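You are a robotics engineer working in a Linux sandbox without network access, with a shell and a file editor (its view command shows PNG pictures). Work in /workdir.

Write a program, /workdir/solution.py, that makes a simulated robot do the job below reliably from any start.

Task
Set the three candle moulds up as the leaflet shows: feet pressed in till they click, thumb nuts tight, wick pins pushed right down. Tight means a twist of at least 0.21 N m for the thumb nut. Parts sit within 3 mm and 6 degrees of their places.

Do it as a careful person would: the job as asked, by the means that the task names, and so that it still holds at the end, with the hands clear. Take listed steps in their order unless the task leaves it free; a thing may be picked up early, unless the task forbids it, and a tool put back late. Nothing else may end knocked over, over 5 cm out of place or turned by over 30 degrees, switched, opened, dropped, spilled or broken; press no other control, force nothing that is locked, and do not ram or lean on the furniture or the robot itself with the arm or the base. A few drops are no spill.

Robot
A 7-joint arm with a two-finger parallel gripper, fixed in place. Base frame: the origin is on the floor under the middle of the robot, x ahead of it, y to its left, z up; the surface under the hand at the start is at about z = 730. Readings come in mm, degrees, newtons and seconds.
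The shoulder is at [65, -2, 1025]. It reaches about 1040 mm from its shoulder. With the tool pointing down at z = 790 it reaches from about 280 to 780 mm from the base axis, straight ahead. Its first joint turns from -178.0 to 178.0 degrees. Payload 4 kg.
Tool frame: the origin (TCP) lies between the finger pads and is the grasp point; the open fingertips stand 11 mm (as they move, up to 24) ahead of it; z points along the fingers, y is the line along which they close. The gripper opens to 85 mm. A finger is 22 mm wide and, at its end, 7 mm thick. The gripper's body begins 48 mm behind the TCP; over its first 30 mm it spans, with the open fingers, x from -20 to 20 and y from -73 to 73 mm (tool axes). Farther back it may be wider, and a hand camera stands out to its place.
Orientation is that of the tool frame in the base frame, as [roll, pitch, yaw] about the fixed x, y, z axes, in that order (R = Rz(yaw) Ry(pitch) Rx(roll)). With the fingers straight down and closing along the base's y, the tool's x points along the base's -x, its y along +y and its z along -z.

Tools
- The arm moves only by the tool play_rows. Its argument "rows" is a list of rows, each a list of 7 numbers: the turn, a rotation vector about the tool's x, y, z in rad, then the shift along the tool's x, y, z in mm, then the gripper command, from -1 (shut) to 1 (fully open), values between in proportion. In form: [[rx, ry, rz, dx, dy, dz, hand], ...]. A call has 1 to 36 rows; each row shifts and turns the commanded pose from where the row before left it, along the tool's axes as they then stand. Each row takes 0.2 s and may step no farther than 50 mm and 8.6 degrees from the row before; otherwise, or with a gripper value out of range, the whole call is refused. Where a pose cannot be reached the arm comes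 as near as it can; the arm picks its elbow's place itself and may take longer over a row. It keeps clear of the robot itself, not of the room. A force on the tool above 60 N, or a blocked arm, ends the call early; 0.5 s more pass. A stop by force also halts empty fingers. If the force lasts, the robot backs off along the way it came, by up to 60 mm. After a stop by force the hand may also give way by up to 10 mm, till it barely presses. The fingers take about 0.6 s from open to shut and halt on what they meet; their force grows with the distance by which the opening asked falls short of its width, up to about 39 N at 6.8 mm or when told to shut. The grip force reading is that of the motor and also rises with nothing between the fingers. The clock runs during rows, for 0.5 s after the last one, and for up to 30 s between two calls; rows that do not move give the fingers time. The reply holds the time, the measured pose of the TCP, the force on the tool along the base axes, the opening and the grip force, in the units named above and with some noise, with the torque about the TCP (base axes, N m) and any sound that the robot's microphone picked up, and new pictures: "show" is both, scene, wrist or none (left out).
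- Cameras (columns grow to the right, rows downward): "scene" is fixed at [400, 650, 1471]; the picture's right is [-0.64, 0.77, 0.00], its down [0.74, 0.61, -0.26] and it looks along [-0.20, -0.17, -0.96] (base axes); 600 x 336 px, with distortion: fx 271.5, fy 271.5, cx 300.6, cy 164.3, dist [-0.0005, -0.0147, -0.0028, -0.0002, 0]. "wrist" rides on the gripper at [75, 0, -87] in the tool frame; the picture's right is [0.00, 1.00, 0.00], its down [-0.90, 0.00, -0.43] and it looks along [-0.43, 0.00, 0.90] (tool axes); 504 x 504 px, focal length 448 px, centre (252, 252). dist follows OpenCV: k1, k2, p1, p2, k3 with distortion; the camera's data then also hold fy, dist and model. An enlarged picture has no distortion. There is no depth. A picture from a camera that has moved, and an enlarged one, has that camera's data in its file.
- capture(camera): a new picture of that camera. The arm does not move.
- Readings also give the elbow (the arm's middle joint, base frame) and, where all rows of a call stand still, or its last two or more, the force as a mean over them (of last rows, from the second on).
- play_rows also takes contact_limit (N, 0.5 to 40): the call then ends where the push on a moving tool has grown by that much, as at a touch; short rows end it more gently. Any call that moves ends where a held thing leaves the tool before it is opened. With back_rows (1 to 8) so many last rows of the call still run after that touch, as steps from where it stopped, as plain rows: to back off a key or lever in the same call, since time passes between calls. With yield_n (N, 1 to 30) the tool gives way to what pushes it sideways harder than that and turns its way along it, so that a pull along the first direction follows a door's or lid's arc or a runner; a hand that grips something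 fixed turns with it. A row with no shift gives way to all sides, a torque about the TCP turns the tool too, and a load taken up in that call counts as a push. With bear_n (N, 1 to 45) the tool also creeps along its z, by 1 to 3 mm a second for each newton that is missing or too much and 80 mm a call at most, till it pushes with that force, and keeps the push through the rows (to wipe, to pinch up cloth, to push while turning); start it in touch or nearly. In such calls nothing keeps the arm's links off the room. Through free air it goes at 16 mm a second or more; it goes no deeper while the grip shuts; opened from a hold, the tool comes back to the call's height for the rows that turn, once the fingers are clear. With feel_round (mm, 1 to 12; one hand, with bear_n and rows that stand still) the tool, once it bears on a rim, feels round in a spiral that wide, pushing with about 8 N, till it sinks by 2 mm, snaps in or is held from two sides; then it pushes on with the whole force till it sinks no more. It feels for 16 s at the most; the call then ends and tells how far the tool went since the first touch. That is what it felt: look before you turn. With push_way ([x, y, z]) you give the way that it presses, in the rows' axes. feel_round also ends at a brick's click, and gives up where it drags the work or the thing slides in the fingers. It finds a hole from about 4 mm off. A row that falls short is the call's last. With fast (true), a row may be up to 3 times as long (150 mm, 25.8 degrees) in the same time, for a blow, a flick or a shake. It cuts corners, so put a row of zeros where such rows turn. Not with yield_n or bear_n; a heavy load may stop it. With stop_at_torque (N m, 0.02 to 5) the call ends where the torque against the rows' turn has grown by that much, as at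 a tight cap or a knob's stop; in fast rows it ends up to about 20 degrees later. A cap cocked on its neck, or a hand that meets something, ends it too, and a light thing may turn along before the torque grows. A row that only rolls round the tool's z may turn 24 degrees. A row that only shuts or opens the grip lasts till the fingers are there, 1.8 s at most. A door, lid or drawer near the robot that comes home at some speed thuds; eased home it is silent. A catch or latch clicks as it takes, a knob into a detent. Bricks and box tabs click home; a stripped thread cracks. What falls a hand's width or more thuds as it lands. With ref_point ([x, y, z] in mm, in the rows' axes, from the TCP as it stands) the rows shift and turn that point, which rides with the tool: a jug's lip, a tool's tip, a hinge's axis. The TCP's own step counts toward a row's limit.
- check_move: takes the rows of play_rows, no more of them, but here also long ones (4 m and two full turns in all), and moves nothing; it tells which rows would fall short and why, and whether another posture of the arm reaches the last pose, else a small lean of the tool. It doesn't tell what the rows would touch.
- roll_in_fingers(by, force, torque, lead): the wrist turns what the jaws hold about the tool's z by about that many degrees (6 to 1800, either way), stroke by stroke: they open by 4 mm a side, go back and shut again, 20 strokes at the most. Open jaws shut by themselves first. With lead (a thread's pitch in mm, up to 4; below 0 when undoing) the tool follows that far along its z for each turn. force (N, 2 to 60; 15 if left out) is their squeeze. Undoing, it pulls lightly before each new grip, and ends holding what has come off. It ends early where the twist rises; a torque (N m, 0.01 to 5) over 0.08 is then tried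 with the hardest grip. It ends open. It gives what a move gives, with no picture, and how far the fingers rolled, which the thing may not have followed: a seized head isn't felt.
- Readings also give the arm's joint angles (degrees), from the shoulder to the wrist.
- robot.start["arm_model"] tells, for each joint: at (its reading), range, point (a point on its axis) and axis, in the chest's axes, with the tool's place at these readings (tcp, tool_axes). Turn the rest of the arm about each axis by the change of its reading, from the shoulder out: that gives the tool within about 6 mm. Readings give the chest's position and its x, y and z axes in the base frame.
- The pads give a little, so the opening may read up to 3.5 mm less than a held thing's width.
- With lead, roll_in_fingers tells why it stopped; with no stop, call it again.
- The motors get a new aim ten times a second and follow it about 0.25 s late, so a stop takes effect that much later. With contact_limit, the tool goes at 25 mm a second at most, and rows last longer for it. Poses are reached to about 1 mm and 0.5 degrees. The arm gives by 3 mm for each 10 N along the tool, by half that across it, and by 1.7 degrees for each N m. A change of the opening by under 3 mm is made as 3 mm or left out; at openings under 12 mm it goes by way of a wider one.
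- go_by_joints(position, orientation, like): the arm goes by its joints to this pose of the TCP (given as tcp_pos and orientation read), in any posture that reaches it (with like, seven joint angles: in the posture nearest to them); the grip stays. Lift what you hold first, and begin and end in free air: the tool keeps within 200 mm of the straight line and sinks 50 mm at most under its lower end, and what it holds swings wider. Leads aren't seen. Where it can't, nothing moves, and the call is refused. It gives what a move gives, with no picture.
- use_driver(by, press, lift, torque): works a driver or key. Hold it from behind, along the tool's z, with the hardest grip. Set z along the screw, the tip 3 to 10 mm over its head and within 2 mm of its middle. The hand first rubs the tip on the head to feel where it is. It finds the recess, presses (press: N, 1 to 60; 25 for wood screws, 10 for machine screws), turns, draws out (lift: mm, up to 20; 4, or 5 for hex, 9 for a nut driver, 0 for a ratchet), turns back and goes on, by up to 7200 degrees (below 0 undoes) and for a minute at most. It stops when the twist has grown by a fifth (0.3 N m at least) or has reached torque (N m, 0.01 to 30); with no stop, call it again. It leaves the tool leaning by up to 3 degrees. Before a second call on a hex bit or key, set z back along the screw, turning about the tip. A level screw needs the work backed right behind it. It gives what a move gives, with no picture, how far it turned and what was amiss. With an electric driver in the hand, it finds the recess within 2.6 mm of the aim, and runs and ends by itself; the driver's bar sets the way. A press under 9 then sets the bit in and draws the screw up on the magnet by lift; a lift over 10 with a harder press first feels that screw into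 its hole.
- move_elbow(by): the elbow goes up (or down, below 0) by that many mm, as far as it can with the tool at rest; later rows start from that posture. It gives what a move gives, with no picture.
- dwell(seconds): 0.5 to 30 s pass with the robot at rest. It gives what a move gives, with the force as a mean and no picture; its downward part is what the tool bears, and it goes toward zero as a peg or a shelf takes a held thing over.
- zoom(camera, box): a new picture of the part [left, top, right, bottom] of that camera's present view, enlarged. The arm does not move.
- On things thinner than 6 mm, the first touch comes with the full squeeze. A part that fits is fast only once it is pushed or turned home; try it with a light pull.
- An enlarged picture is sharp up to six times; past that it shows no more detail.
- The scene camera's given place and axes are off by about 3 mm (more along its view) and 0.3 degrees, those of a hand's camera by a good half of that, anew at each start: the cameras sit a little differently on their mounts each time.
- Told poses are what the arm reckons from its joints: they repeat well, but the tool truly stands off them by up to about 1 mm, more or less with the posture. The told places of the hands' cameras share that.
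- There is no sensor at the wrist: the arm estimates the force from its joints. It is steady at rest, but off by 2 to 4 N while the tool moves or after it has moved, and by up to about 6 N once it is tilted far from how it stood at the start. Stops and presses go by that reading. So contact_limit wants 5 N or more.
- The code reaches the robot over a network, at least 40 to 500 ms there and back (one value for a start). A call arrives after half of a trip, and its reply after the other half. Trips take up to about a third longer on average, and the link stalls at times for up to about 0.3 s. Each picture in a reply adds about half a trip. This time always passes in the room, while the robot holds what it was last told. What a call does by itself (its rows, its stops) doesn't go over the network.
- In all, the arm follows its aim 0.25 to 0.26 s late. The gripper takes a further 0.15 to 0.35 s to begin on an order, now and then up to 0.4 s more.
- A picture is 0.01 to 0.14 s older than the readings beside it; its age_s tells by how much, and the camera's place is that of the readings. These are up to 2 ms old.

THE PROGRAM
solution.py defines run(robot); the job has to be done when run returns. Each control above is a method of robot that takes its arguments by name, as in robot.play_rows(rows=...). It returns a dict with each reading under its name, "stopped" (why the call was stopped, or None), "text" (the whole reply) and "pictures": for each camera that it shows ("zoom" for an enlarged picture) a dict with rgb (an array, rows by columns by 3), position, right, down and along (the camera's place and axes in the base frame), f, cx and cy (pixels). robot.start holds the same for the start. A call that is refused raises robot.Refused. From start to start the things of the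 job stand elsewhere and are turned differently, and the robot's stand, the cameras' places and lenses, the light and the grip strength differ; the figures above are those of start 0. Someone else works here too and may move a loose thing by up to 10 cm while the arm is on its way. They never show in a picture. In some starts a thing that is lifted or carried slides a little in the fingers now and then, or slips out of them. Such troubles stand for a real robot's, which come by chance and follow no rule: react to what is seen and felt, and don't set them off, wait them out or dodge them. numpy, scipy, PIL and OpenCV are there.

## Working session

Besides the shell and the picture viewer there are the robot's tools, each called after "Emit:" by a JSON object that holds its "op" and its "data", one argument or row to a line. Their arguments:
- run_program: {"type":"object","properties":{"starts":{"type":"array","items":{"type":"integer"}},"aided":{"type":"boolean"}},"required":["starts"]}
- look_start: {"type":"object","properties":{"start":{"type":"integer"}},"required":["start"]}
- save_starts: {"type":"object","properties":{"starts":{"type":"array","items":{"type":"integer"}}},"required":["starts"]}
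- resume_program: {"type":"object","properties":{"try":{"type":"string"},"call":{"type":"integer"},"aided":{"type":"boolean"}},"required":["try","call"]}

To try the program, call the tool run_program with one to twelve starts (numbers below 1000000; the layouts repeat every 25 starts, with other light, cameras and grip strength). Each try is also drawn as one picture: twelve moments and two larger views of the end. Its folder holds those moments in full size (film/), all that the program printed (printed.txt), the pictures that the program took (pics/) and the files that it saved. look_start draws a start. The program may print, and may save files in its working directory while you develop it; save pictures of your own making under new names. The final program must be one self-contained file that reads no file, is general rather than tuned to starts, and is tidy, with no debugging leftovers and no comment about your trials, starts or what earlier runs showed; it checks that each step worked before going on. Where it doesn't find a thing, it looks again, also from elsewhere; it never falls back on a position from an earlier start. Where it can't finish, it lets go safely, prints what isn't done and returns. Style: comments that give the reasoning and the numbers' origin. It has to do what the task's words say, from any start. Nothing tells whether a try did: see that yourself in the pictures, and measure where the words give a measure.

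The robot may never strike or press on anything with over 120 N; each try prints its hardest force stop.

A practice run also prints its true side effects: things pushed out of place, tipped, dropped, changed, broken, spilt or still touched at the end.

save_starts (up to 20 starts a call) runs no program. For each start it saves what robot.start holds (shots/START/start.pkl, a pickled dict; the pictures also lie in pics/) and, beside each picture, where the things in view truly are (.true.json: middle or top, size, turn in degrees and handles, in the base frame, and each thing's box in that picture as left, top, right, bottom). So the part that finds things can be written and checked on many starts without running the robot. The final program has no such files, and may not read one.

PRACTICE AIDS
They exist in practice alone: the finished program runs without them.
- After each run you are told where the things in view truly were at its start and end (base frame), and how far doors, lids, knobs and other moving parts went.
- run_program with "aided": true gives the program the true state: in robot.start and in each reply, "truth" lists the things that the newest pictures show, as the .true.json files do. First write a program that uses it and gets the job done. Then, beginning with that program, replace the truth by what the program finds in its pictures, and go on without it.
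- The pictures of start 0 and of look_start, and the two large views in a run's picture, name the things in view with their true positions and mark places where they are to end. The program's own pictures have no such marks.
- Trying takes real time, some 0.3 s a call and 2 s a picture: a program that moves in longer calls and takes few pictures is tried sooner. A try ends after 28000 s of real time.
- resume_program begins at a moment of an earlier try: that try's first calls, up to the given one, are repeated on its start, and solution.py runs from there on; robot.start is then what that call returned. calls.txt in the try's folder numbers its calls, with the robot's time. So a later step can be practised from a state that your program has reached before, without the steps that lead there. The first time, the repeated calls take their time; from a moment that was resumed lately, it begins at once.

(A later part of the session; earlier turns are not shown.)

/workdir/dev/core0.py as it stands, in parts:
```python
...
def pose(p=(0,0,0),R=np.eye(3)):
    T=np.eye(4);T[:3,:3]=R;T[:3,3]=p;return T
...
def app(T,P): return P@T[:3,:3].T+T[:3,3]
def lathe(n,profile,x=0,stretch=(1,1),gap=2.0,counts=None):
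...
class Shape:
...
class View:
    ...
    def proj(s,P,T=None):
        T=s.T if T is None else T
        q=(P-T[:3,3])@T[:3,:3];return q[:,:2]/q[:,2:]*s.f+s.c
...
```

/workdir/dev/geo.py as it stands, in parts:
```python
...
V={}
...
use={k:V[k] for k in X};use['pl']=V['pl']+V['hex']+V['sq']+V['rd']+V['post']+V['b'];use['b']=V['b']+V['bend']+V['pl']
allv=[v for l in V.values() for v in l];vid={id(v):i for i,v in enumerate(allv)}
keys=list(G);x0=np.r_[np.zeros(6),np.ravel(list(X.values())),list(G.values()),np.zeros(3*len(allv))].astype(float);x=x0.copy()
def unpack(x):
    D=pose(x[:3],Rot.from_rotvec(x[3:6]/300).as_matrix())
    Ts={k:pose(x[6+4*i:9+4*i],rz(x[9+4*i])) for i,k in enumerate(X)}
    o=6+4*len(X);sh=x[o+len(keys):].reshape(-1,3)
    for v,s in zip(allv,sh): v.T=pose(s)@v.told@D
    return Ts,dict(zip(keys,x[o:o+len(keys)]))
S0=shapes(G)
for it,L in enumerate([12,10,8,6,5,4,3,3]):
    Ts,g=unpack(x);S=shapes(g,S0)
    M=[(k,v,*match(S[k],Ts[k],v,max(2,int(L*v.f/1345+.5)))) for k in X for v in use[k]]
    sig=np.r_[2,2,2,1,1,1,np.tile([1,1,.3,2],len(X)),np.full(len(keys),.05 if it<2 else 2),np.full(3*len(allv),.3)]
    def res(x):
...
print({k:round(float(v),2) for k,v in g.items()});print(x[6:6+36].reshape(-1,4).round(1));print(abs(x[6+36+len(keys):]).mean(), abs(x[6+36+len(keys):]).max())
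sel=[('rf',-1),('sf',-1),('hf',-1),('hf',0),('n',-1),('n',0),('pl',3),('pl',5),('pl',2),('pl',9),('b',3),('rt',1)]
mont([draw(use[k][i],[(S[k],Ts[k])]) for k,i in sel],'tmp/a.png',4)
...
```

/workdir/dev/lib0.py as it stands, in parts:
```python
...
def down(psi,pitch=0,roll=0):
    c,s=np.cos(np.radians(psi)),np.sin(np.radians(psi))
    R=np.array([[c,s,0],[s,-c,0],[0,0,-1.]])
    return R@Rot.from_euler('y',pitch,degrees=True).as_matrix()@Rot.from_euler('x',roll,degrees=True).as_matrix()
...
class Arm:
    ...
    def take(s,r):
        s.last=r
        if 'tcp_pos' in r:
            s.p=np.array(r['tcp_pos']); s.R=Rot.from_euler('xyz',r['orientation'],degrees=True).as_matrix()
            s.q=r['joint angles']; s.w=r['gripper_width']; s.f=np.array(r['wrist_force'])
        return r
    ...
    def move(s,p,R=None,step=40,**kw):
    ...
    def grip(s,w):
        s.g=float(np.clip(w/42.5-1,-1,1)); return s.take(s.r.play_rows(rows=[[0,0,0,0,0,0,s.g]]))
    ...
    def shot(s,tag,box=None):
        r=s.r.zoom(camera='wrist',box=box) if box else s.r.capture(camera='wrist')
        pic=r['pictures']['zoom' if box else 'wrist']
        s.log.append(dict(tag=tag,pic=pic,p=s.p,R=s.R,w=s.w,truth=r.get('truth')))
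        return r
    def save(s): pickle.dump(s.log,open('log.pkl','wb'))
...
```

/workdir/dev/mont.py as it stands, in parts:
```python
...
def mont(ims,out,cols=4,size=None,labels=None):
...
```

View /workdir/tmp/a.png

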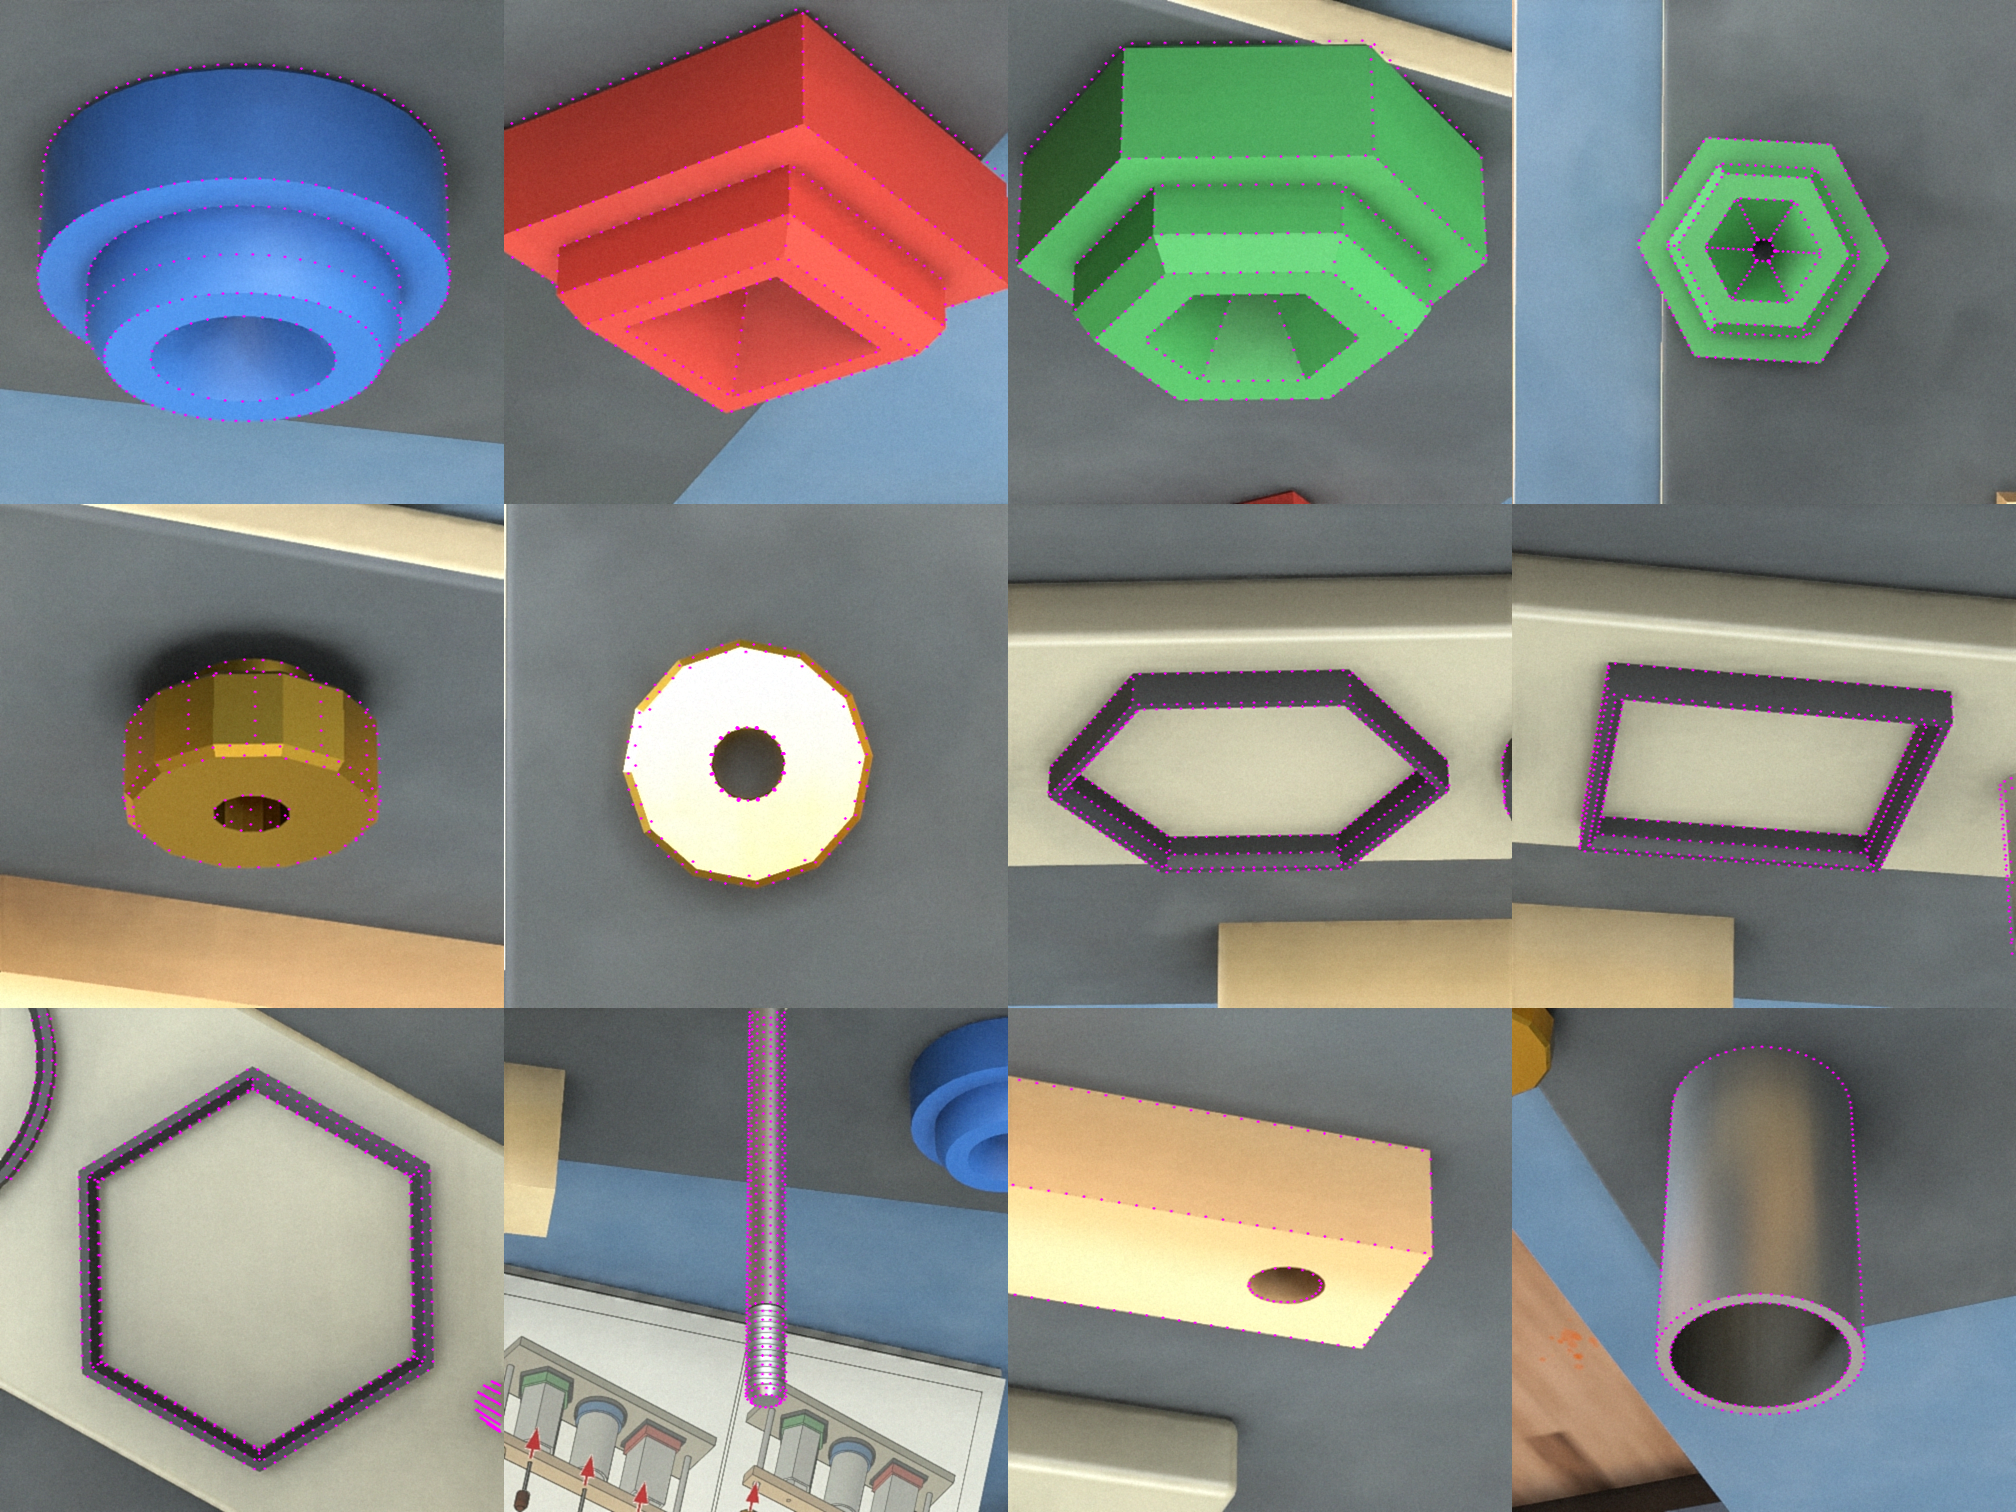

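```bash
cd /workdir; python3 - <<'E'
s=open('dev/geo.py').read()
a=s.index("G=dict(");b=s.index("allv=")
new='''G=dict(fr=27,fh=26.5,fs=24.5,fz=17,bc=1.5,sp=6.5,cz=24,ch=2.5,fun=12,top=28,hole=2.5,hz=16,tr=24,th=23.5,ts=21.5,wall=3,tl=80,
 sx=75,sin=.6,sout=3.6,sz=18,scz=15,sch=2,pz=12,px=123.5,pr=4,ptop=140,pch=1.2,bl=137.5,bw=12,bh=14,bx=123.5,br=4.3,bpx=75,bpr=2.2,nr=14.5,nz=5.3,nch=1,ntop=16,nb=8.3,nh=4.4,
 pl=137.5,pw=40,hl=80,hw=13,hh=40,hy=104,rod=1.7,hr=7.5,h0=99,h1=101,h2=117,h3=121,hr0=6,hr3=5)
def shapes(g,like=None):
    g=type('o',(),g);S={}
    for k,n,r,t in(('r',32,g.fr,g.tr),('h',6,g.fh,g.th),('s',4,g.fs,g.ts)):
        S[k+'f']=[lathe(n,[(0,0),(r-g.bc,0),(r,g.bc),(r,g.fz),(r-g.sp,g.fz),(r-g.sp,g.cz),(r-g.sp-g.ch,g.top),(g.fun,g.top),(g.hole,g.hz),(g.hole,0)])]
        S[k+'t']=[lathe(n,[(t-g.wall,1),(t-g.wall,0),(t,0),(t,g.tl),(t-g.wall,g.tl),(t-g.wall,1)])]
    S['pl']=[lathe(n,[(r+g.sout+1,g.pz),(r+g.sout,g.pz),(r+g.sout,g.sz),(r+g.sin+g.sch,g.sz),(r+g.sin,g.scz),(r+g.sin,g.pz),(0,g.pz)],x) for n,r,x in((32,g.fr,0),(6,g.fh,g.sx),(4,g.fs,-g.sx))]
    S['pl']+=[lathe(24,[(g.pr,g.pz),(g.pr,g.ptop-g.pch),(g.pr-g.pch,g.ptop),(0,g.ptop)],x) for x in(g.px,-g.px)]
    S['pl']+=[lathe(4,[(0,0),(1,0),(1,g.pz-.5),(0,g.pz-.5)],stretch=(g.pl,g.pw))]
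    S['ho']=[lathe(4,[(0,0),(1,0),(1,g.hh),(0,g.hh)],stretch=(g.hl,g.hw))]
    S['pin']=[lathe(24,[(g.rod,41),(g.rod,g.h0),(g.hr0,g.h0),(g.hr,g.h1),(g.hr,g.h2),(g.hr3,g.h3),(0,g.h3)])]
    S['b']=[lathe(4,[(0,0),(1,0),(1,g.bh),(0,g.bh)],stretch=(g.bl,g.bw))]+[lathe(24,[(r+.1,g.bh),(r,g.bh),(r,g.bh-.1)],x) for r,x in((g.br,g.bx),(g.br,-g.bx),(g.bpr,0),(g.bpr,g.bpx),(g.bpr,-g.bpx))]
    S['n']=[lathe(12,[(0,0),(g.nb,0),(g.nb,g.nz),(g.nr,g.nz),(g.nr,g.ntop-g.nch),(g.nr-g.nch,g.ntop),(g.nh,g.ntop),(g.nh,0)])]
    return {k:Shape(p,like=like and like[k]) for k,p in S.items()}
X={'rf':[617.4,577.3,739,-139],'hf':[376.3,569.3,739,57],'sf':[504.4,630.4,739,-33],'rt':[403,183,739,-102],'ht':[538,123,739,139],'st':[660,156,739,160],'n':[381,411,739,154],'b':[448,370,739,-90],'pl':[550,370,739,-90],'ho':[655,370,739,-90],'pin':[654,430,739,0]}
V['ho']=V['pin']+V['pl']+V['hex'][1:]+V['sq'][1:]+V['rd'][1:]
use={k:V[k] for k in X};use['pl']=V['pl']+V['hex']+V['sq']+V['rd']+V['post']+V['b'];use['b']=V['b']+V['bend']+V['pl'];use['pin']=V['pin']+V['pl'][1:]
'''
s=s[:a]+new+s[b:]
s=s.replace("allv=[v for l in V.values() for v in l]","allv=list({id(v):v for l in V.values() for v in l}.values())").replace("x=x0.copy()","x=x0.copy();x[:6]=[0,0,.5,-.2,.54,-1.2]")
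s=s.replace("[12,10,8,6,5,4,3,3]","[8,8,6,5,4,3,3]").replace("6+36","6+4*len(X)").replace(".05 if it<2 else 2","1.5")
s=s.replace("sel=[('rf',-1),('sf',-1),('hf',-1),('hf',0),('n',-1),('n',0),('pl',3),('pl',5),('pl',2),('pl',9),('b',3),('rt',1)]","sel=[('hf',-1),('n',-1),('pin',0),('pin',1),('ho',1),('ho',3),('pl',0),('pl',9)]")
open('dev/geo2.py','w').write(s)
E
time python3 dev/geo2.py
```

```text
0 0.12 [ 0.13 -0.16  0.14 -0.41  0.57 -1.69]
1 0.1 [ 0.18 -0.06  0.05 -0.34  0.56 -1.79]
2 0.083 [ 0.21  0.05  0.24 -0.26  0.57 -1.81]
3 0.075 [ 0.2   0.05  0.26 -0.26  0.59 -1.74]
4 0.072 [ 0.23  0.07  0.28 -0.25  0.56 -1.74]
5 0.068 [ 0.25  0.06  0.25 -0.25  0.55 -1.66]
6 0.068 [ 0.26  0.09  0.27 -0.23  0.53 -1.69]
{'fr': 26.95, 'fh': 26.57, 'fs': 24.6, 'fz': 16.7, 'bc': 0.69, 'sp': 6.54, 'cz': 23.64, 'ch': 2.49, 'fun': 11.94, 'top': 27.73, 'hole': 2.58, 'hz': 16.4, 'tr': 23.97, 'th': 23.59, 'ts': 21.6, 'wall': 3.23, 'tl': 79.75, 'sx': 74.97, 'sin': 0.61, 'sout': 3.59, 'sz': 17.88, 'scz': 15.88, 'sch': 2.99, 'pz': 12.2, 'px': 123.94, 'pr': 3.83, 'ptop': 140.41, 'pch': 0.85, 'bl': 137.68, 'bw': 12.25, 'bh': 13.62, 'bx': 123.99, 'br': 4.13, 'bpx': 74.99, 'bpr': 1.97, 'nr': 14.52, 'nz': 5.65, 'nch': 1.0, 'ntop': 15.73, 'nb': 8.21, 'nh': 4.35, 'pl': 137.01, 'pw': 39.79, 'hl': 80.26, 'hw': 13.06, 'hh': 40.5, 'hy': 104.0, 'rod': 1.95, 'hr': 7.35, 'h0': 99.63, 'h1': 100.85, 'h2': 116.57, 'h3': 121.19, 'hr0': 5.78, 'hr3': 5.02}
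[[ 6.178e+02  5.775e+02  7.391e+02 -1.391e+02]
 [ 3.767e+02  5.695e+02  7.390e+02  5.730e+01]
 [ 5.049e+02  6.307e+02  7.390e+02 -3.340e+01]
 [ 4.035e+02  1.836e+02  7.390e+02 -1.015e+02]
 [ 5.384e+02  1.233e+02  7.388e+02  1.392e+02]
 [ 6.605e+02  1.563e+02  7.390e+02  1.600e+02]
 [ 3.815e+02  4.115e+02  7.390e+02  1.539e+02]
 [ 4.486e+02  3.705e+02  7.393e+02 -9.000e+01]
 [ 5.506e+02  3.704e+02  7.388e+02 -9.000e+01]
 [ 6.555e+02  3.699e+02  7.388e+02 -9.000e+01]
 [ 6.540e+02  4.303e+02  7.390e+02 -2.000e-01]]
0.1006709423892888 0.4588459477559659
real	0m54.538s
user	0m58.147s
sys	0m0.536s
```

View /workdir/tmp/a.png

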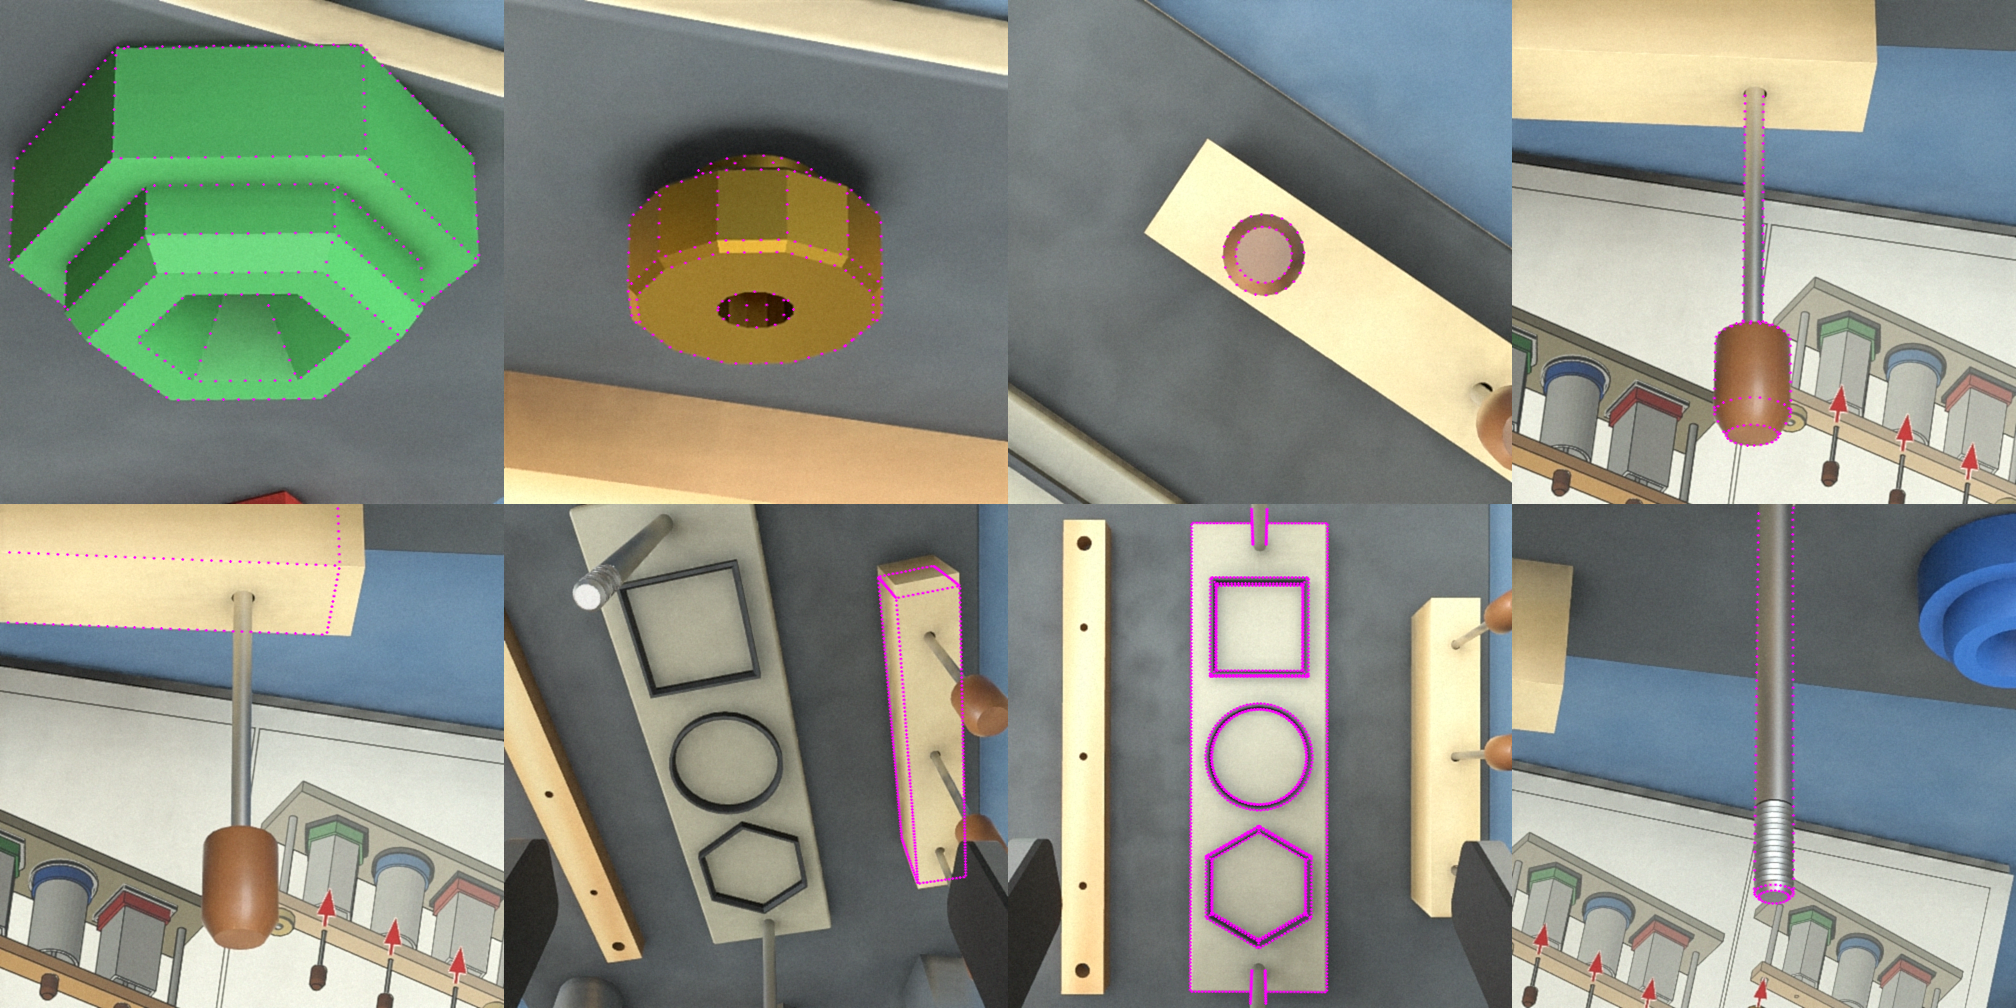

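```bash
cd /workdir
cat > dev/lib1.py <<'E'
class Arm(Arm):
    def __init__(s,robot):
        super().__init__(robot); s.cp,s.cR=s.p,s.R
    def rows(s,poses):
        out=[]
        for P,Q in poses:
            out.append([*Rot.from_matrix(s.cR.T@Q).as_rotvec(),*(s.cR.T@(P-s.cp)),s.g]); s.cp,s.cR=P,Q
        return [[float(v) for v in r] for r in out]
    def sync(s): s.cp,s.cR=s.p,s.R
    def go(s,p,R=None,tol=0.4,tries=4):
        R=s.cR if R is None else R
        s.move(p,R)
        for i in range(tries):
            if np.linalg.norm(s.p-p)<tol and np.degrees(Rot.from_matrix(R.T@s.R).magnitude())<.3: break
            s.sync(); s.move(p,R)
        s.cp,s.cR=np.array(p,float),R
    def shift(s,v,n=1,still=0,**kw):
        d=s.cR.T@np.array(v,float)/n; s.cp=s.cp+v
        return s.take(s.r.play_rows(rows=[[0,0,0,*map(float,d),s.g]]*n+[[0,0,0,0,0,0,s.g]]*still,**kw))
    def say(s,t=''):
        r=s.last; print(t,r['tcp_pos'],r['orientation'],'F',r['wrist_force'],'M',r['moment'],'w',r['gripper_width'],r['grip_force'],r['stopped'], [l for l in r['text'].split('\n') if l.split(':')[0] not in('clock','tcp_pos','orientation','wrist_force','moment','gripper_width','grip_force','joint angles','elbow','chest position','chest axes') and 'joints allow' not in l])
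    def truth(s,name):
        r=s.shot(name); print('   truth',[(t['centre'],t['yaw'],t['tilt']) for t in r['truth'] if name in t['name']])
def tip(w): return np.sqrt(57.5**2-(w/2-5.5)**2)-33
E
cat > dev/e3.py <<'E'
def run(robot):
    a=Arm(robot); Z=np.array([0,0,1.])
    # name, place, grasp psi, pitch, width, seat, psi at seat
    for name,p,psi,pitch,w,seat,psi2 in(('round mould foot',(399,565),60,0,54,(450,370),90),('six-sided mould foot',(338,651),58,0,53,(450,295),90),('square mould foot',(448,638),72,12,49,(450,445),-90)):
        p=np.array([*p,739+8+tip(w)]);R=down(psi,pitch)
        a.go([400,450,930],R,tol=3); a.go(p-R[:,2]*50,R); a.truth(name); a.go(p,R); a.grip(0); a.say('grip')
        a.go(p+Z*15,tol=3); a.go([400,520,800],tol=3); a.go([400,520,930],tol=3); a.truth(name)
        R=down(psi2,pitch); s=np.array([*seat,751+8+tip(w)])
        a.go([*seat,930],R,tol=3); a.go(s+Z*12,R); a.say('above'); a.truth(name)
        a.shift(-Z*4); a.say()
        for i in range(12):
            a.shift(-Z*1.5,still=2); a.say(f'cmd {a.cp[2]-s[2]:.1f} is {a.p[2]-s[2]:.1f}')
            if a.f[2]>35: break
        a.truth(name); a.go(s+Z*1,tol=9); a.grip(75); a.go([*seat,930],tol=3); a.grip(85); a.truth(name)
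    a.save()
E
cat dev/lib0.py dev/lib1.py dev/e3.py > solution.py
```

```text
(no output)
```

Emit:
{"op": "run_program", "data": {
  "starts": [19],
  "aided": true
}}

```text
start 19: the program ran to its end; ended at 174 s after 141 calls; force stops 3, the hardest at 72 N; side effects: none; picture: runs/007_start19/film.png
truly, at the start (base frame, mm): square mould tube middle [587.0, 103.0, 779.0], turned 106.0 degrees; wick pin middle [554.0, 430.0, 799.0], turned -90.0 degrees; round mould tube middle [276.0, 227.0, 779.0], turned 80.0 degrees; wick pin middle [554.0, 371.0, 799.0], turned -90.0 degrees; six-sided mould tube middle [346.0, 176.0, 779.0], turned 92.0 degrees; wick pin middle [554.0, 309.0, 799.0], turned -90.0 degrees; wick bridge middle [348.0, 370.0, 746.0], turned -90.0 degrees; square mould foot middle [448.0, 638.0, 753.0], turned 162.0 degrees; round mould foot middle [399.0, 565.0, 753.0], turned -170.0 degrees; six-sided mould foot middle [338.0, 651.0, 753.0], turned -2.0 degrees; thumb nut middle [285.0, 574.0, 747.0], turned 52.0 degrees; thumb nut middle [306.0, 325.0, 747.0], turned 168.0 degrees; mould base plate middle [450.0, 370.0, 809.0], turned -90.0 degrees; candle mould board middle [420.0, 370.0, 754.0], turned -90.0 degrees; candle mould leaflet middle [706.0, 435.0, 863.0], turned -91.0 degrees
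truly, at the end (base frame, mm): wick pin middle [554.0, 430.0, 799.0], turned -90.0 degrees; round mould tube middle [276.0, 227.0, 779.0], turned 80.0 degrees; wick pin middle [554.0, 371.0, 799.0], turned -90.0 degrees; six-sided mould tube middle [346.0, 176.0, 779.0], turned 92.0 degrees; wick bridge middle [348.0, 371.0, 746.0], turned -90.0 degrees; square mould foot middle [451.0, 446.0, 771.0], turned 0.0 degrees; round mould foot middle [435.0, 353.0, 770.0], turned -143.0 degrees; thumb nut middle [285.0, 575.0, 747.0], turned 52.0 degrees; thumb nut middle [306.0, 325.0, 747.0], turned 168.0 degrees; mould base plate middle [433.0, 363.0, 809.0], turned -87.0 degrees; candle mould board middle [420.0, 371.0, 754.0], turned -90.0 degrees; candle mould leaflet middle [706.0, 435.0, 863.0], turned -91.0 degrees; folded yellow t-shirt middle [631.0, 805.0, 761.0], turned -89.0 degrees; folded yellow t-shirt middle [630.0, 796.0, 740.0], turned -91.0 degrees
9 None ['stops so far: 3, the hardest at 72 N']
cmd 6.5 is 7.8 [449.5, 445.2, 788.1] [-179.9, -12.5, -90.1] F [-0.9, -1.2, -0.8] M [0.26, -0.32, 0.14] w 49.0 39.3 None ['mean force: [-0.85, -1.26, -0.82]', 'stops so far: 3, the hardest at 72 N']
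cmd 5.0 is 6.2 [449.8, 445.6, 786.5] [-179.9, -12.5, -90.1] F [-0.4, -1.3, -0.9] M [0.29, -0.17, 0.12] w 49.0 39.9 None ['mean force: [-0.42, -1.28, -0.84]', 'stops so far: 3, the hardest at 72 N']
cmd 3.5 is 5.9 [450.0, 445.7, 786.2] [-179.9, -12.4, -90.1] F [-1.3, 0.0, 1.9] M [0.3, -0.18, 0.17] w 49.0 39.8 None ['mean force: [-1.02, -0.6, 1.32]', 'stops so far: 3, the hardest at 72 N']
cmd 2.0 is 5.9 [449.9, 446.0, 786.2] [-179.8, -12.0, -90.0] F [-2.0, 0.8, 4.9] M [0.28, -0.21, 0.12] w 49.0 39.8 None ['mean force: [-1.78, 0.26, 4.55]', 'stops so far: 3, the hardest at 72 N']
cmd 0.5 is 5.8 [450.0, 446.2, 786.1] [-179.8, -11.8, -90.0] F [-1.8, -0.8, 5.4] M [0.5, -0.21, 0.2] w 49.0 39.8 None ['mean force: [-2.35, -0.4, 5.62]', 'stops so far: 3, the hardest at 72 N']
cmd -1.0 is 5.8 [450.2, 446.0, 786.1] [-179.9, -11.8, -90.1] F [-1.2, 0.1, 7.9] M [0.37, -0.09, 0.03] w 49.0 40.2 None ['mean force: [-1.33, 0.07, 7.79]', 'stops so far: 3, the hardest at 72 N']
cmd -2.5 is 5.8 [450.2, 446.0, 786.1] [-179.9, -11.8, -90.1] F [-2.2, -0.4, 11.0] M [0.29, -0.15, 0.03] w 49.0 40.0 None ['mean force: [-2.19, -0.49, 10.94]', 'stops so far: 3, the hardest at 72 N']
cmd -4.0 is 5.7 [450.2, 446.0, 786.0] [-179.8, -11.8, -90.1] F [-2.8, -0.8, 12.4] M [0.31, -0.24, 0.01] w 49.0 39.5 None ['mean force: [-2.66, -0.95, 12.69]', 'stops so far: 3, the hardest at 72 N']
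cmd -5.5 is 5.7 [450.3, 446.0, 786.0] [-179.8, -11.8, -90.1] F [-3.2, -1.9, 15.8] M [0.4, -0.06, 0.02] w 49.0 40.2 None ['mean force: [-3.51, -1.74, 15.92]', 'stops so far: 3, the hardest at 72 N']
cmd -7.0 is 5.7 [450.4, 446.0, 786.0] [-179.8, -11.8, -90.1] F [-4.3, -1.7, 18.4] M [0.11, -0.07, -0.11] w 49.0 40.2 None ['mean force: [-3.98, -2.2, 17.53]', 'stops so far: 3, the hardest at 72 N']
cmd -8.5 is 5.7 [450.4, 446.1, 786.0] [-179.8, -11.8, -90.2] F [-4.8, -2.9, 21.0] M [0.25, -0.01, -0.03] w 49.0 39.7 None ['mean force: [-4.86, -3.07, 20.74]', 'stops so far: 3, the hardest at 72 N']
cmd -10.0 is 5.4 [450.9, 446.2, 785.7] [-179.7, -11.7, -90.1] F [-5.5, -3.9, 22.2] M [0.42, -0.17, 0.08] w 49.0 39.7 None ['mean force: [-5.31, -3.54, 22.32]', 'stops so far: 3, the hardest at 72 N']
   truth [([451.0, 446.0, 771.0], 0.0, 0)]
   truth [([451.0, 446.0, 771.0], 0.0, 0)]
```

```bash
cd /workdir; cut -c1-260 runs/007_start19/printed.txt | sed "s/'mean force: [^']*',\? \?//" | head -48
```

```text
STOP stopped in row 5: the force on the tool passed its limit at 60 N (the readings are from after the stop); the commanded pose is now the measured one
   truth [([399.0, 565.0, 753.0], -170.0, 0)]
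grip [398.8, 564.9, 767.7] [-179.9, -0.1, 60.0] F [1.0, -0.9, 0.2] M [0.16, 0.08, -0.08] w 53.6 41.7 None ['stops so far: 1, the hardest at 60 N']
   truth [([401.0, 520.0, 915.0], -170.0, 0)]
above [450.5, 370.0, 790.1] [-179.6, -0.1, 90.3] F [-0.1, -2.3, -0.1] M [0.35, -0.12, 0.06] w 52.9 37.6 None ['stops so far: 1, the hardest at 60 N']
   truth [([451.0, 371.0, 776.0], -147.0, 0)]
 [450.7, 370.5, 787.0] [-179.7, -0.1, 90.3] F [-0.5, -2.2, -0.4] M [0.31, -0.25, 0.15] w 52.9 37.3 None ['stops so far: 1, the hardest at 60 N']
cmd 6.5 is 6.6 [450.6, 370.5, 785.9] [-179.8, -0.1, 90.3] F [-0.3, -2.1, 0.7] M [0.29, -0.27, 0.17] w 52.9 37.6 None ['stops so far: 1, the hardest at 60 N']
cmd 5.0 is 6.6 [450.5, 370.5, 785.9] [-179.9, -0.1, 90.3] F [-1.4, -2.8, 4.2] M [0.25, -0.31, 0.15] w 52.9 38.0 None ['stops so far: 1, the hardest at 60 N']
cmd 3.5 is 6.6 [450.6, 370.7, 785.9] [-179.9, -0.1, 90.3] F [-0.3, -2.8, 4.4] M [0.29, -0.09, 0.15] w 52.9 37.9 None ['stops so far: 1, the hardest at 60 N']
cmd 2.0 is 6.5 [451.0, 371.0, 785.8] [-179.8, -0.1, 90.3] F [-2.4, -3.9, 9.5] M [0.26, -0.38, 0.13] w 52.9 38.2 None ['stops so far: 1, the hardest at 60 N']
cmd 0.5 is 6.4 [451.1, 371.3, 785.7] [-179.8, -0.3, 90.4] F [-0.7, -2.6, 8.7] M [0.35, -0.25, 0.05] w 52.9 38.3 None ['stops so far: 1, the hardest at 60 N']
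cmd -1.0 is 6.4 [451.1, 371.4, 785.7] [-179.9, -0.4, 90.3] F [-1.8, -3.7, 13.2] M [0.36, -0.02, 0.07] w 52.9 37.7 None ['stops so far: 1, the hardest at 60 N']
cmd -2.5 is 6.4 [451.2, 371.5, 785.7] [-179.9, -0.4, 90.3] F [-2.1, -3.9, 14.2] M [0.33, -0.18, 0.07] w 52.9 38.4 None ['stops so far: 1, the hardest at 60 N']
cmd -4.0 is 6.4 [451.2, 371.5, 785.7] [-179.9, -0.4, 90.4] F [-3.4, -5.2, 18.8] M [0.31, -0.09, 0.18] w 52.9 38.8 None ['stops so far: 1, the hardest at 60 N']
cmd -5.5 is 6.3 [451.3, 371.6, 785.6] [-179.9, -0.4, 90.5] F [-3.8, -5.4, 20.3] M [0.31, -0.06, 0.2] w 52.9 37.9 None ['stops so far: 1, the hardest at 60 N']
cmd -7.0 is 5.4 [451.2, 373.3, 784.7] [-179.9, -0.6, 90.5] F [-3.7, -3.7, 22.0] M [0.32, -0.14, 0.23] w 52.6 36.8 None ['stops so far: 1, the hardest at 60 N']
cmd -8.5 is 5.4 [451.3, 373.3, 784.7] [180.0, -0.7, 90.5] F [-4.0, -3.1, 23.4] M [0.33, -0.15, 0.18] w 52.6 36.9 None ['stops so far: 1, the hardest at 60 N']
cmd -10.0 is 5.4 [451.4, 373.4, 784.7] [180.0, -0.7, 90.4] F [-4.7, -3.9, 26.8] M [0.32, -0.1, 0.16] w 52.6 37.1 None ['stops so far: 1, the hardest at 60 N']
   truth [([452.0, 374.0, 771.0], -149.0, 4)]
   truth [([451.0, 372.0, 771.0], -150.0, 0)]
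   truth [([338.0, 651.0, 753.0], -2.0, 0)]
grip [338.3, 651.2, 766.9] [179.8, -0.1, 58.0] F [0.8, -2.0, 0.6] M [0.29, -0.03, -0.11] w 52.9 41.2 None ['stops so far: 1, the hardest at 60 N']
   truth [([400.0, 520.0, 915.0], -2.0, 0)]
above [451.0, 294.9, 795.4] [179.7, 0.3, 90.2] F [-2.1, -6.8, 40.8] M [-0.51, 0.21, 0.01] w 52.9 41.1 None ['stops so far: 1, the hardest at 60 N']
   truth [([451.0, 295.0, 781.0], 30.0, 2)]
 [451.2, 295.0, 795.3] [179.7, 0.4, 90.2] F [-6.1, -11.6, 49.1] M [0.96, -0.56, -0.03] w 52.9 40.7 None ['stops so far: 1, the hardest at 60 N']
cmd 6.5 is 15.8 [451.5, 295.2, 795.3] [179.7, 0.5, 90.1] F [-6.6, -8.3, 52.5] M [-0.68, -0.13, -0.14] w 52.9 41.2 None ['stops so far: 1, the hardest at 60 N']
   truth [([452.0, 295.0, 781.0], 30.0, 2)]
STOP stopped in row 1: the force on the tool passed its limit at 61 N (the readings are from after the stop); the commanded pose is now the measured one
STOP stopped in row 1: the force on the tool passed its limit at 72 N (the readings are from after the stop); the commanded pose is now the measured one
   truth [([453.0, 296.0, 771.0], 30.0, 0)]
   truth [([448.0, 639.0, 753.0], 162.0, 0)]
grip [448.4, 637.9, 767.4] [-179.8, -12.0, 72.0] F [-0.2, -1.1, 0.1] M [0.27, -0.02, -0.01] w 49.0 39.3 None ['stops so far: 3, the hardest at 72 N']
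   truth [([400.0, 520.0, 915.0], 162.0, 0)]
above [449.7, 445.5, 794.2] [-179.9, -12.4, -90.2] F [0.5, -0.3, -0.8] M [0.23, -0.07, -0.05] w 49.0 39.2 None ['stops so far: 3, the hardest at 72 N']
   truth [([450.0, 445.0, 779.0], 0.0, 0)]
 [449.5, 445.3, 789.2] [-179.9, -12.5, -90.1] F [-0.2, -0.9, -0.7] M [0.25, -0.21, 0.12] w 49.0 39.9 None ['stops so far: 3, the hardest at 72 N']
cmd 6.5 is 7.8 [449.5, 445.2, 788.1] [-179.9, -12.5, -90.1] F [-0.9, -1.2, -0.8] M [0.26, -0.32, 0.14] w 49.0 39.3 None ['stops so far: 3, the hardest at 72 N']
cmd 5.0 is 6.2 [449.8, 445.6, 786.5] [-179.9, -12.5, -90.1] F [-0.4, -1.3, -0.9] M [0.29, -0.17, 0.12] w 49.0 39.9 None ['stops so far: 3, the hardest at 72 N']
cmd 3.5 is 5.9 [450.0, 445.7, 786.2] [-179.9, -12.4, -90.1] F [-1.3, 0.0, 1.9] M [0.3, -0.18, 0.17] w 49.0 39.8 None ['stops so far: 3, the hardest at 72 N']
cmd 2.0 is 5.9 [449.9, 446.0, 786.2] [-179.8, -12.0, -90.0] F [-2.0, 0.8, 4.9] M [0.28, -0.21, 0.12] w 49.0 39.8 None ['stops so far: 3, the hardest at 72 N']
cmd 0.5 is 5.8 [450.0, 446.2, 786.1] [-179.8, -11.8, -90.0] F [-1.8, -0.8, 5.4] M [0.5, -0.21, 0.2] w 49.0 39.8 None ['stops so far: 3, the hardest at 72 N']
cmd -1.0 is 5.8 [450.2, 446.0, 786.1] [-179.9, -11.8, -90.1] F [-1.2, 0.1, 7.9] M [0.37, -0.09, 0.03] w 49.0 40.2 None ['stops so far: 3, the hardest at 72 N']
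cmd -2.5 is 5.8 [450.2, 446.0, 786.1] [-179.9, -11.8, -90.1] F [-2.2, -0.4, 11.0] M [0.29, -0.15, 0.03] w 49.0 40.0 None ['stops so far: 3, the hardest at 72 N']
cmd -4.0 is 5.7 [450.2, 446.0, 786.0] [-179.8, -11.8, -90.1] F [-2.8, -0.8, 12.4] M [0.31, -0.24, 0.01] w 49.0 39.5 None ['stops so far: 3, the hardest at 72 N']
cmd -5.5 is 5.7 [450.3, 446.0, 786.0] [-179.8, -11.8, -90.1] F [-3.2, -1.9, 15.8] M [0.4, -0.06, 0.02] w 49.0 40.2 None ['stops so far: 3, the hardest at 72 N']
cmd -7.0 is 5.7 [450.4, 446.0, 786.0] [-179.8, -11.8, -90.1] F [-4.3, -1.7, 18.4] M [0.11, -0.07, -0.11] w 49.0 40.2 None ['stops so far: 3, the hardest at 72 N']
```

View /workdir/runs/007_start19/film.png

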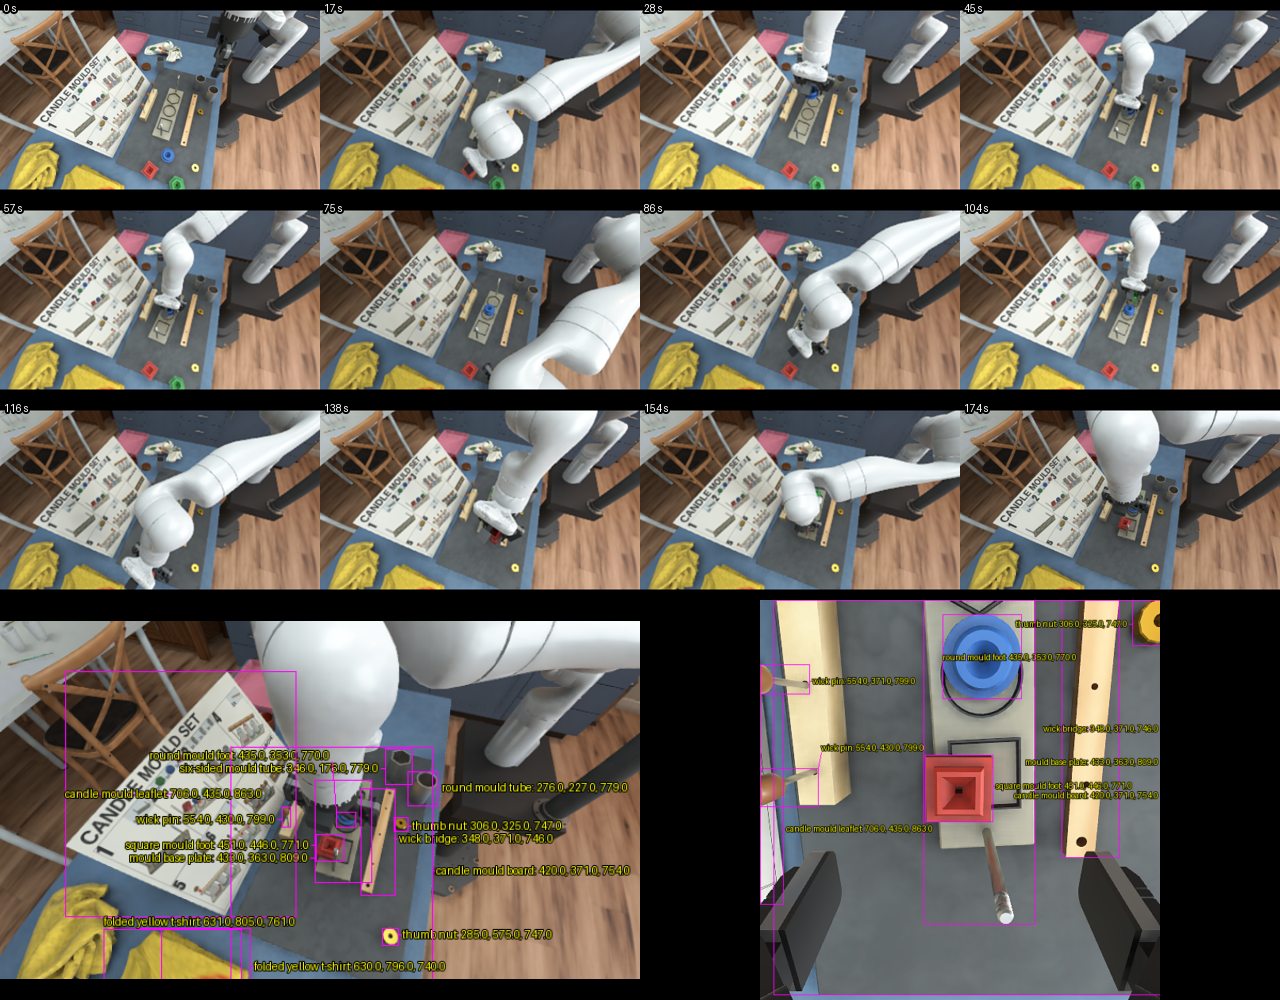

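```bash
cd /workdir
cat > dev/e4.py <<'E'
def run(robot):
    a=Arm(robot); sc=robot.start['pictures']['scene']
    P=np.array([430,-20,1000.]); v=P+[0,0,80]-sc['position']; el=np.degrees(np.arctan2(-v[2],v[1]))
    a.go([450,100,1050],tol=5)
    out=[]
    for psi,w in((0,85),(0,30),(90,85),(90,50),(90,25),(-90,50)):
        R=Rot.from_euler('x',-el,degrees=True).as_matrix()@down(psi)
        a.go(P,R,tol=3); a.grip(w)
        c=a.p-a.R[:,2]*110-sc['position']; u=sc['cx']+sc['f']*(c@sc['right'])/(c@sc['along']); vv=sc['cy']+sc['f']*(c@sc['down'])/(c@sc['along'])
        r=robot.zoom(camera='scene',box=[int(u-75),int(vv-85),int(u+75),int(vv+85)])
        a.log.append(dict(tag=f'{psi} {w}',pic=r['pictures']['zoom'],p=a.p,R=a.R,w=a.w)); print(a.q)
    a.save()
E
cat dev/lib0.py dev/lib1.py dev/e4.py > solution.py
```

```text
(no output)
```

Emit:
{"op": "run_program", "data": {
  "starts": [10],
  "aided": true
}}

```text
start 10: the program ran to its end; ended at 31 s after 19 calls; force stops 0; side effects: none; picture: runs/008_start10/film.png
truly, at the start (base frame, mm): square mould tube middle [660.0, 156.0, 779.0], turned 160.0 degrees; wick pin middle [654.0, 430.0, 799.0], turned -90.0 degrees; round mould tube middle [403.0, 183.0, 779.0], turned -102.0 degrees; wick pin middle [654.0, 371.0, 799.0], turned -90.0 degrees; six-sided mould tube middle [538.0, 123.0, 779.0], turned 139.0 degrees; wick pin middle [654.0, 309.0, 799.0], turned -90.0 degrees; wick bridge middle [448.0, 370.0, 746.0], turned -90.0 degrees; square mould foot middle [504.0, 630.0, 753.0], turned -33.0 degrees; round mould foot middle [617.0, 577.0, 753.0], turned -139.0 degrees; six-sided mould foot middle [376.0, 569.0, 753.0], turned 57.0 degrees; thumb nut middle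 [381.0, 411.0, 747.0], turned 139.0 degrees; thumb nut middle [353.0, 238.0, 747.0], turned -84.0 degrees; mould base plate middle [550.0, 370.0, 809.0], turned -90.0 degrees; candle mould board middle [520.0, 370.0, 754.0], turned -90.0 degrees
truly, at the end (base frame, mm): square mould tube middle [660.0, 156.0, 779.0], turned 160.0 degrees; wick pin middle [654.0, 430.0, 799.0], turned -90.0 degrees; round mould tube middle [403.0, 183.0, 779.0], turned -102.0 degrees; wick pin middle [654.0, 371.0, 799.0], turned -90.0 degrees; six-sided mould tube middle [538.0, 123.0, 779.0], turned 139.0 degrees; wick pin middle [654.0, 309.0, 799.0], turned -90.0 degrees; wick bridge middle [448.0, 370.0, 746.0], turned -90.0 degrees; round mould foot middle [617.0, 577.0, 753.0], turned -139.0 degrees; six-sided mould foot middle [376.0, 569.0, 753.0], turned 57.0 degrees; thumb nut middle [381.0, 411.0, 747.0], turned 139.0 degrees; thumb nut middle [353.0, 238.0, 747.0], turned -84.0 degrees; leaf cloth middle [684.0, -62.0, 751.0], its own corners [[585.0, -51.0, 740.0], [673.0, -29.0, 731.0], [839.0, 1.0, 740.0], [684.0, -172.0, 732.0]], 28% lying open
[16.9, 15.6, -0.2, 103.1, 26.0, 71.5, -27.5]
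[16.9, 15.6, -0.2, 103.1, 26.0, 71.5, -27.5]
[6.8, 16.2, -13.2, 102.9, 29.2, 73.1, 58.6]
[6.8, 16.2, -13.2, 102.9, 29.2, 73.1, 58.6]
[6.8, 16.2, -13.2, 102.9, 29.2, 73.1, 58.6]
[22.5, 15.5, 6.8, 103.3, 24.3, 70.6, -115.9]
```

```bash
cd /workdir; cat runs/008*/printed.txt; python3 - <<'E'
import sys;sys.path.insert(0,'dev')
from core0 import *;from mont import mont
L=pickle.load(open('runs/008_start10/log.pkl','rb'));ims=[]
for e in L:
    v=View(e['pic']);k=2;im=cv2.resize(cv2.convertScaleAbs(np.power(v.rgb/255,.6)*255),None,fx=k,fy=k,interpolation=cv2.INTER_CUBIC);T=pose(e['p'],e['R']);ax=0 if e['tag'][0]=='0' else 1
    for a in range(-100,101,20):
        for z in range(-260,41,20):
            q=np.zeros(3);q[ax]=a;q[2]=z;p=v.proj(app(T,q[None]))[0]*k
            cv2.circle(im,tuple(p.astype(int)),2,(255,0,0) if a==0 or z%100==0 else (0,255,0),-1)
    ims.append(im)
mont(ims,'tmp/a.png',3,labels=[e['tag'] for e in L])
E
```

```text
[16.9, 15.6, -0.2, 103.1, 26.0, 71.5, -27.5]
[16.9, 15.6, -0.2, 103.1, 26.0, 71.5, -27.5]
[6.8, 16.2, -13.2, 102.9, 29.2, 73.1, 58.6]
[6.8, 16.2, -13.2, 102.9, 29.2, 73.1, 58.6]
[6.8, 16.2, -13.2, 102.9, 29.2, 73.1, 58.6]
[22.5, 15.5, 6.8, 103.3, 24.3, 70.6, -115.9]
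```

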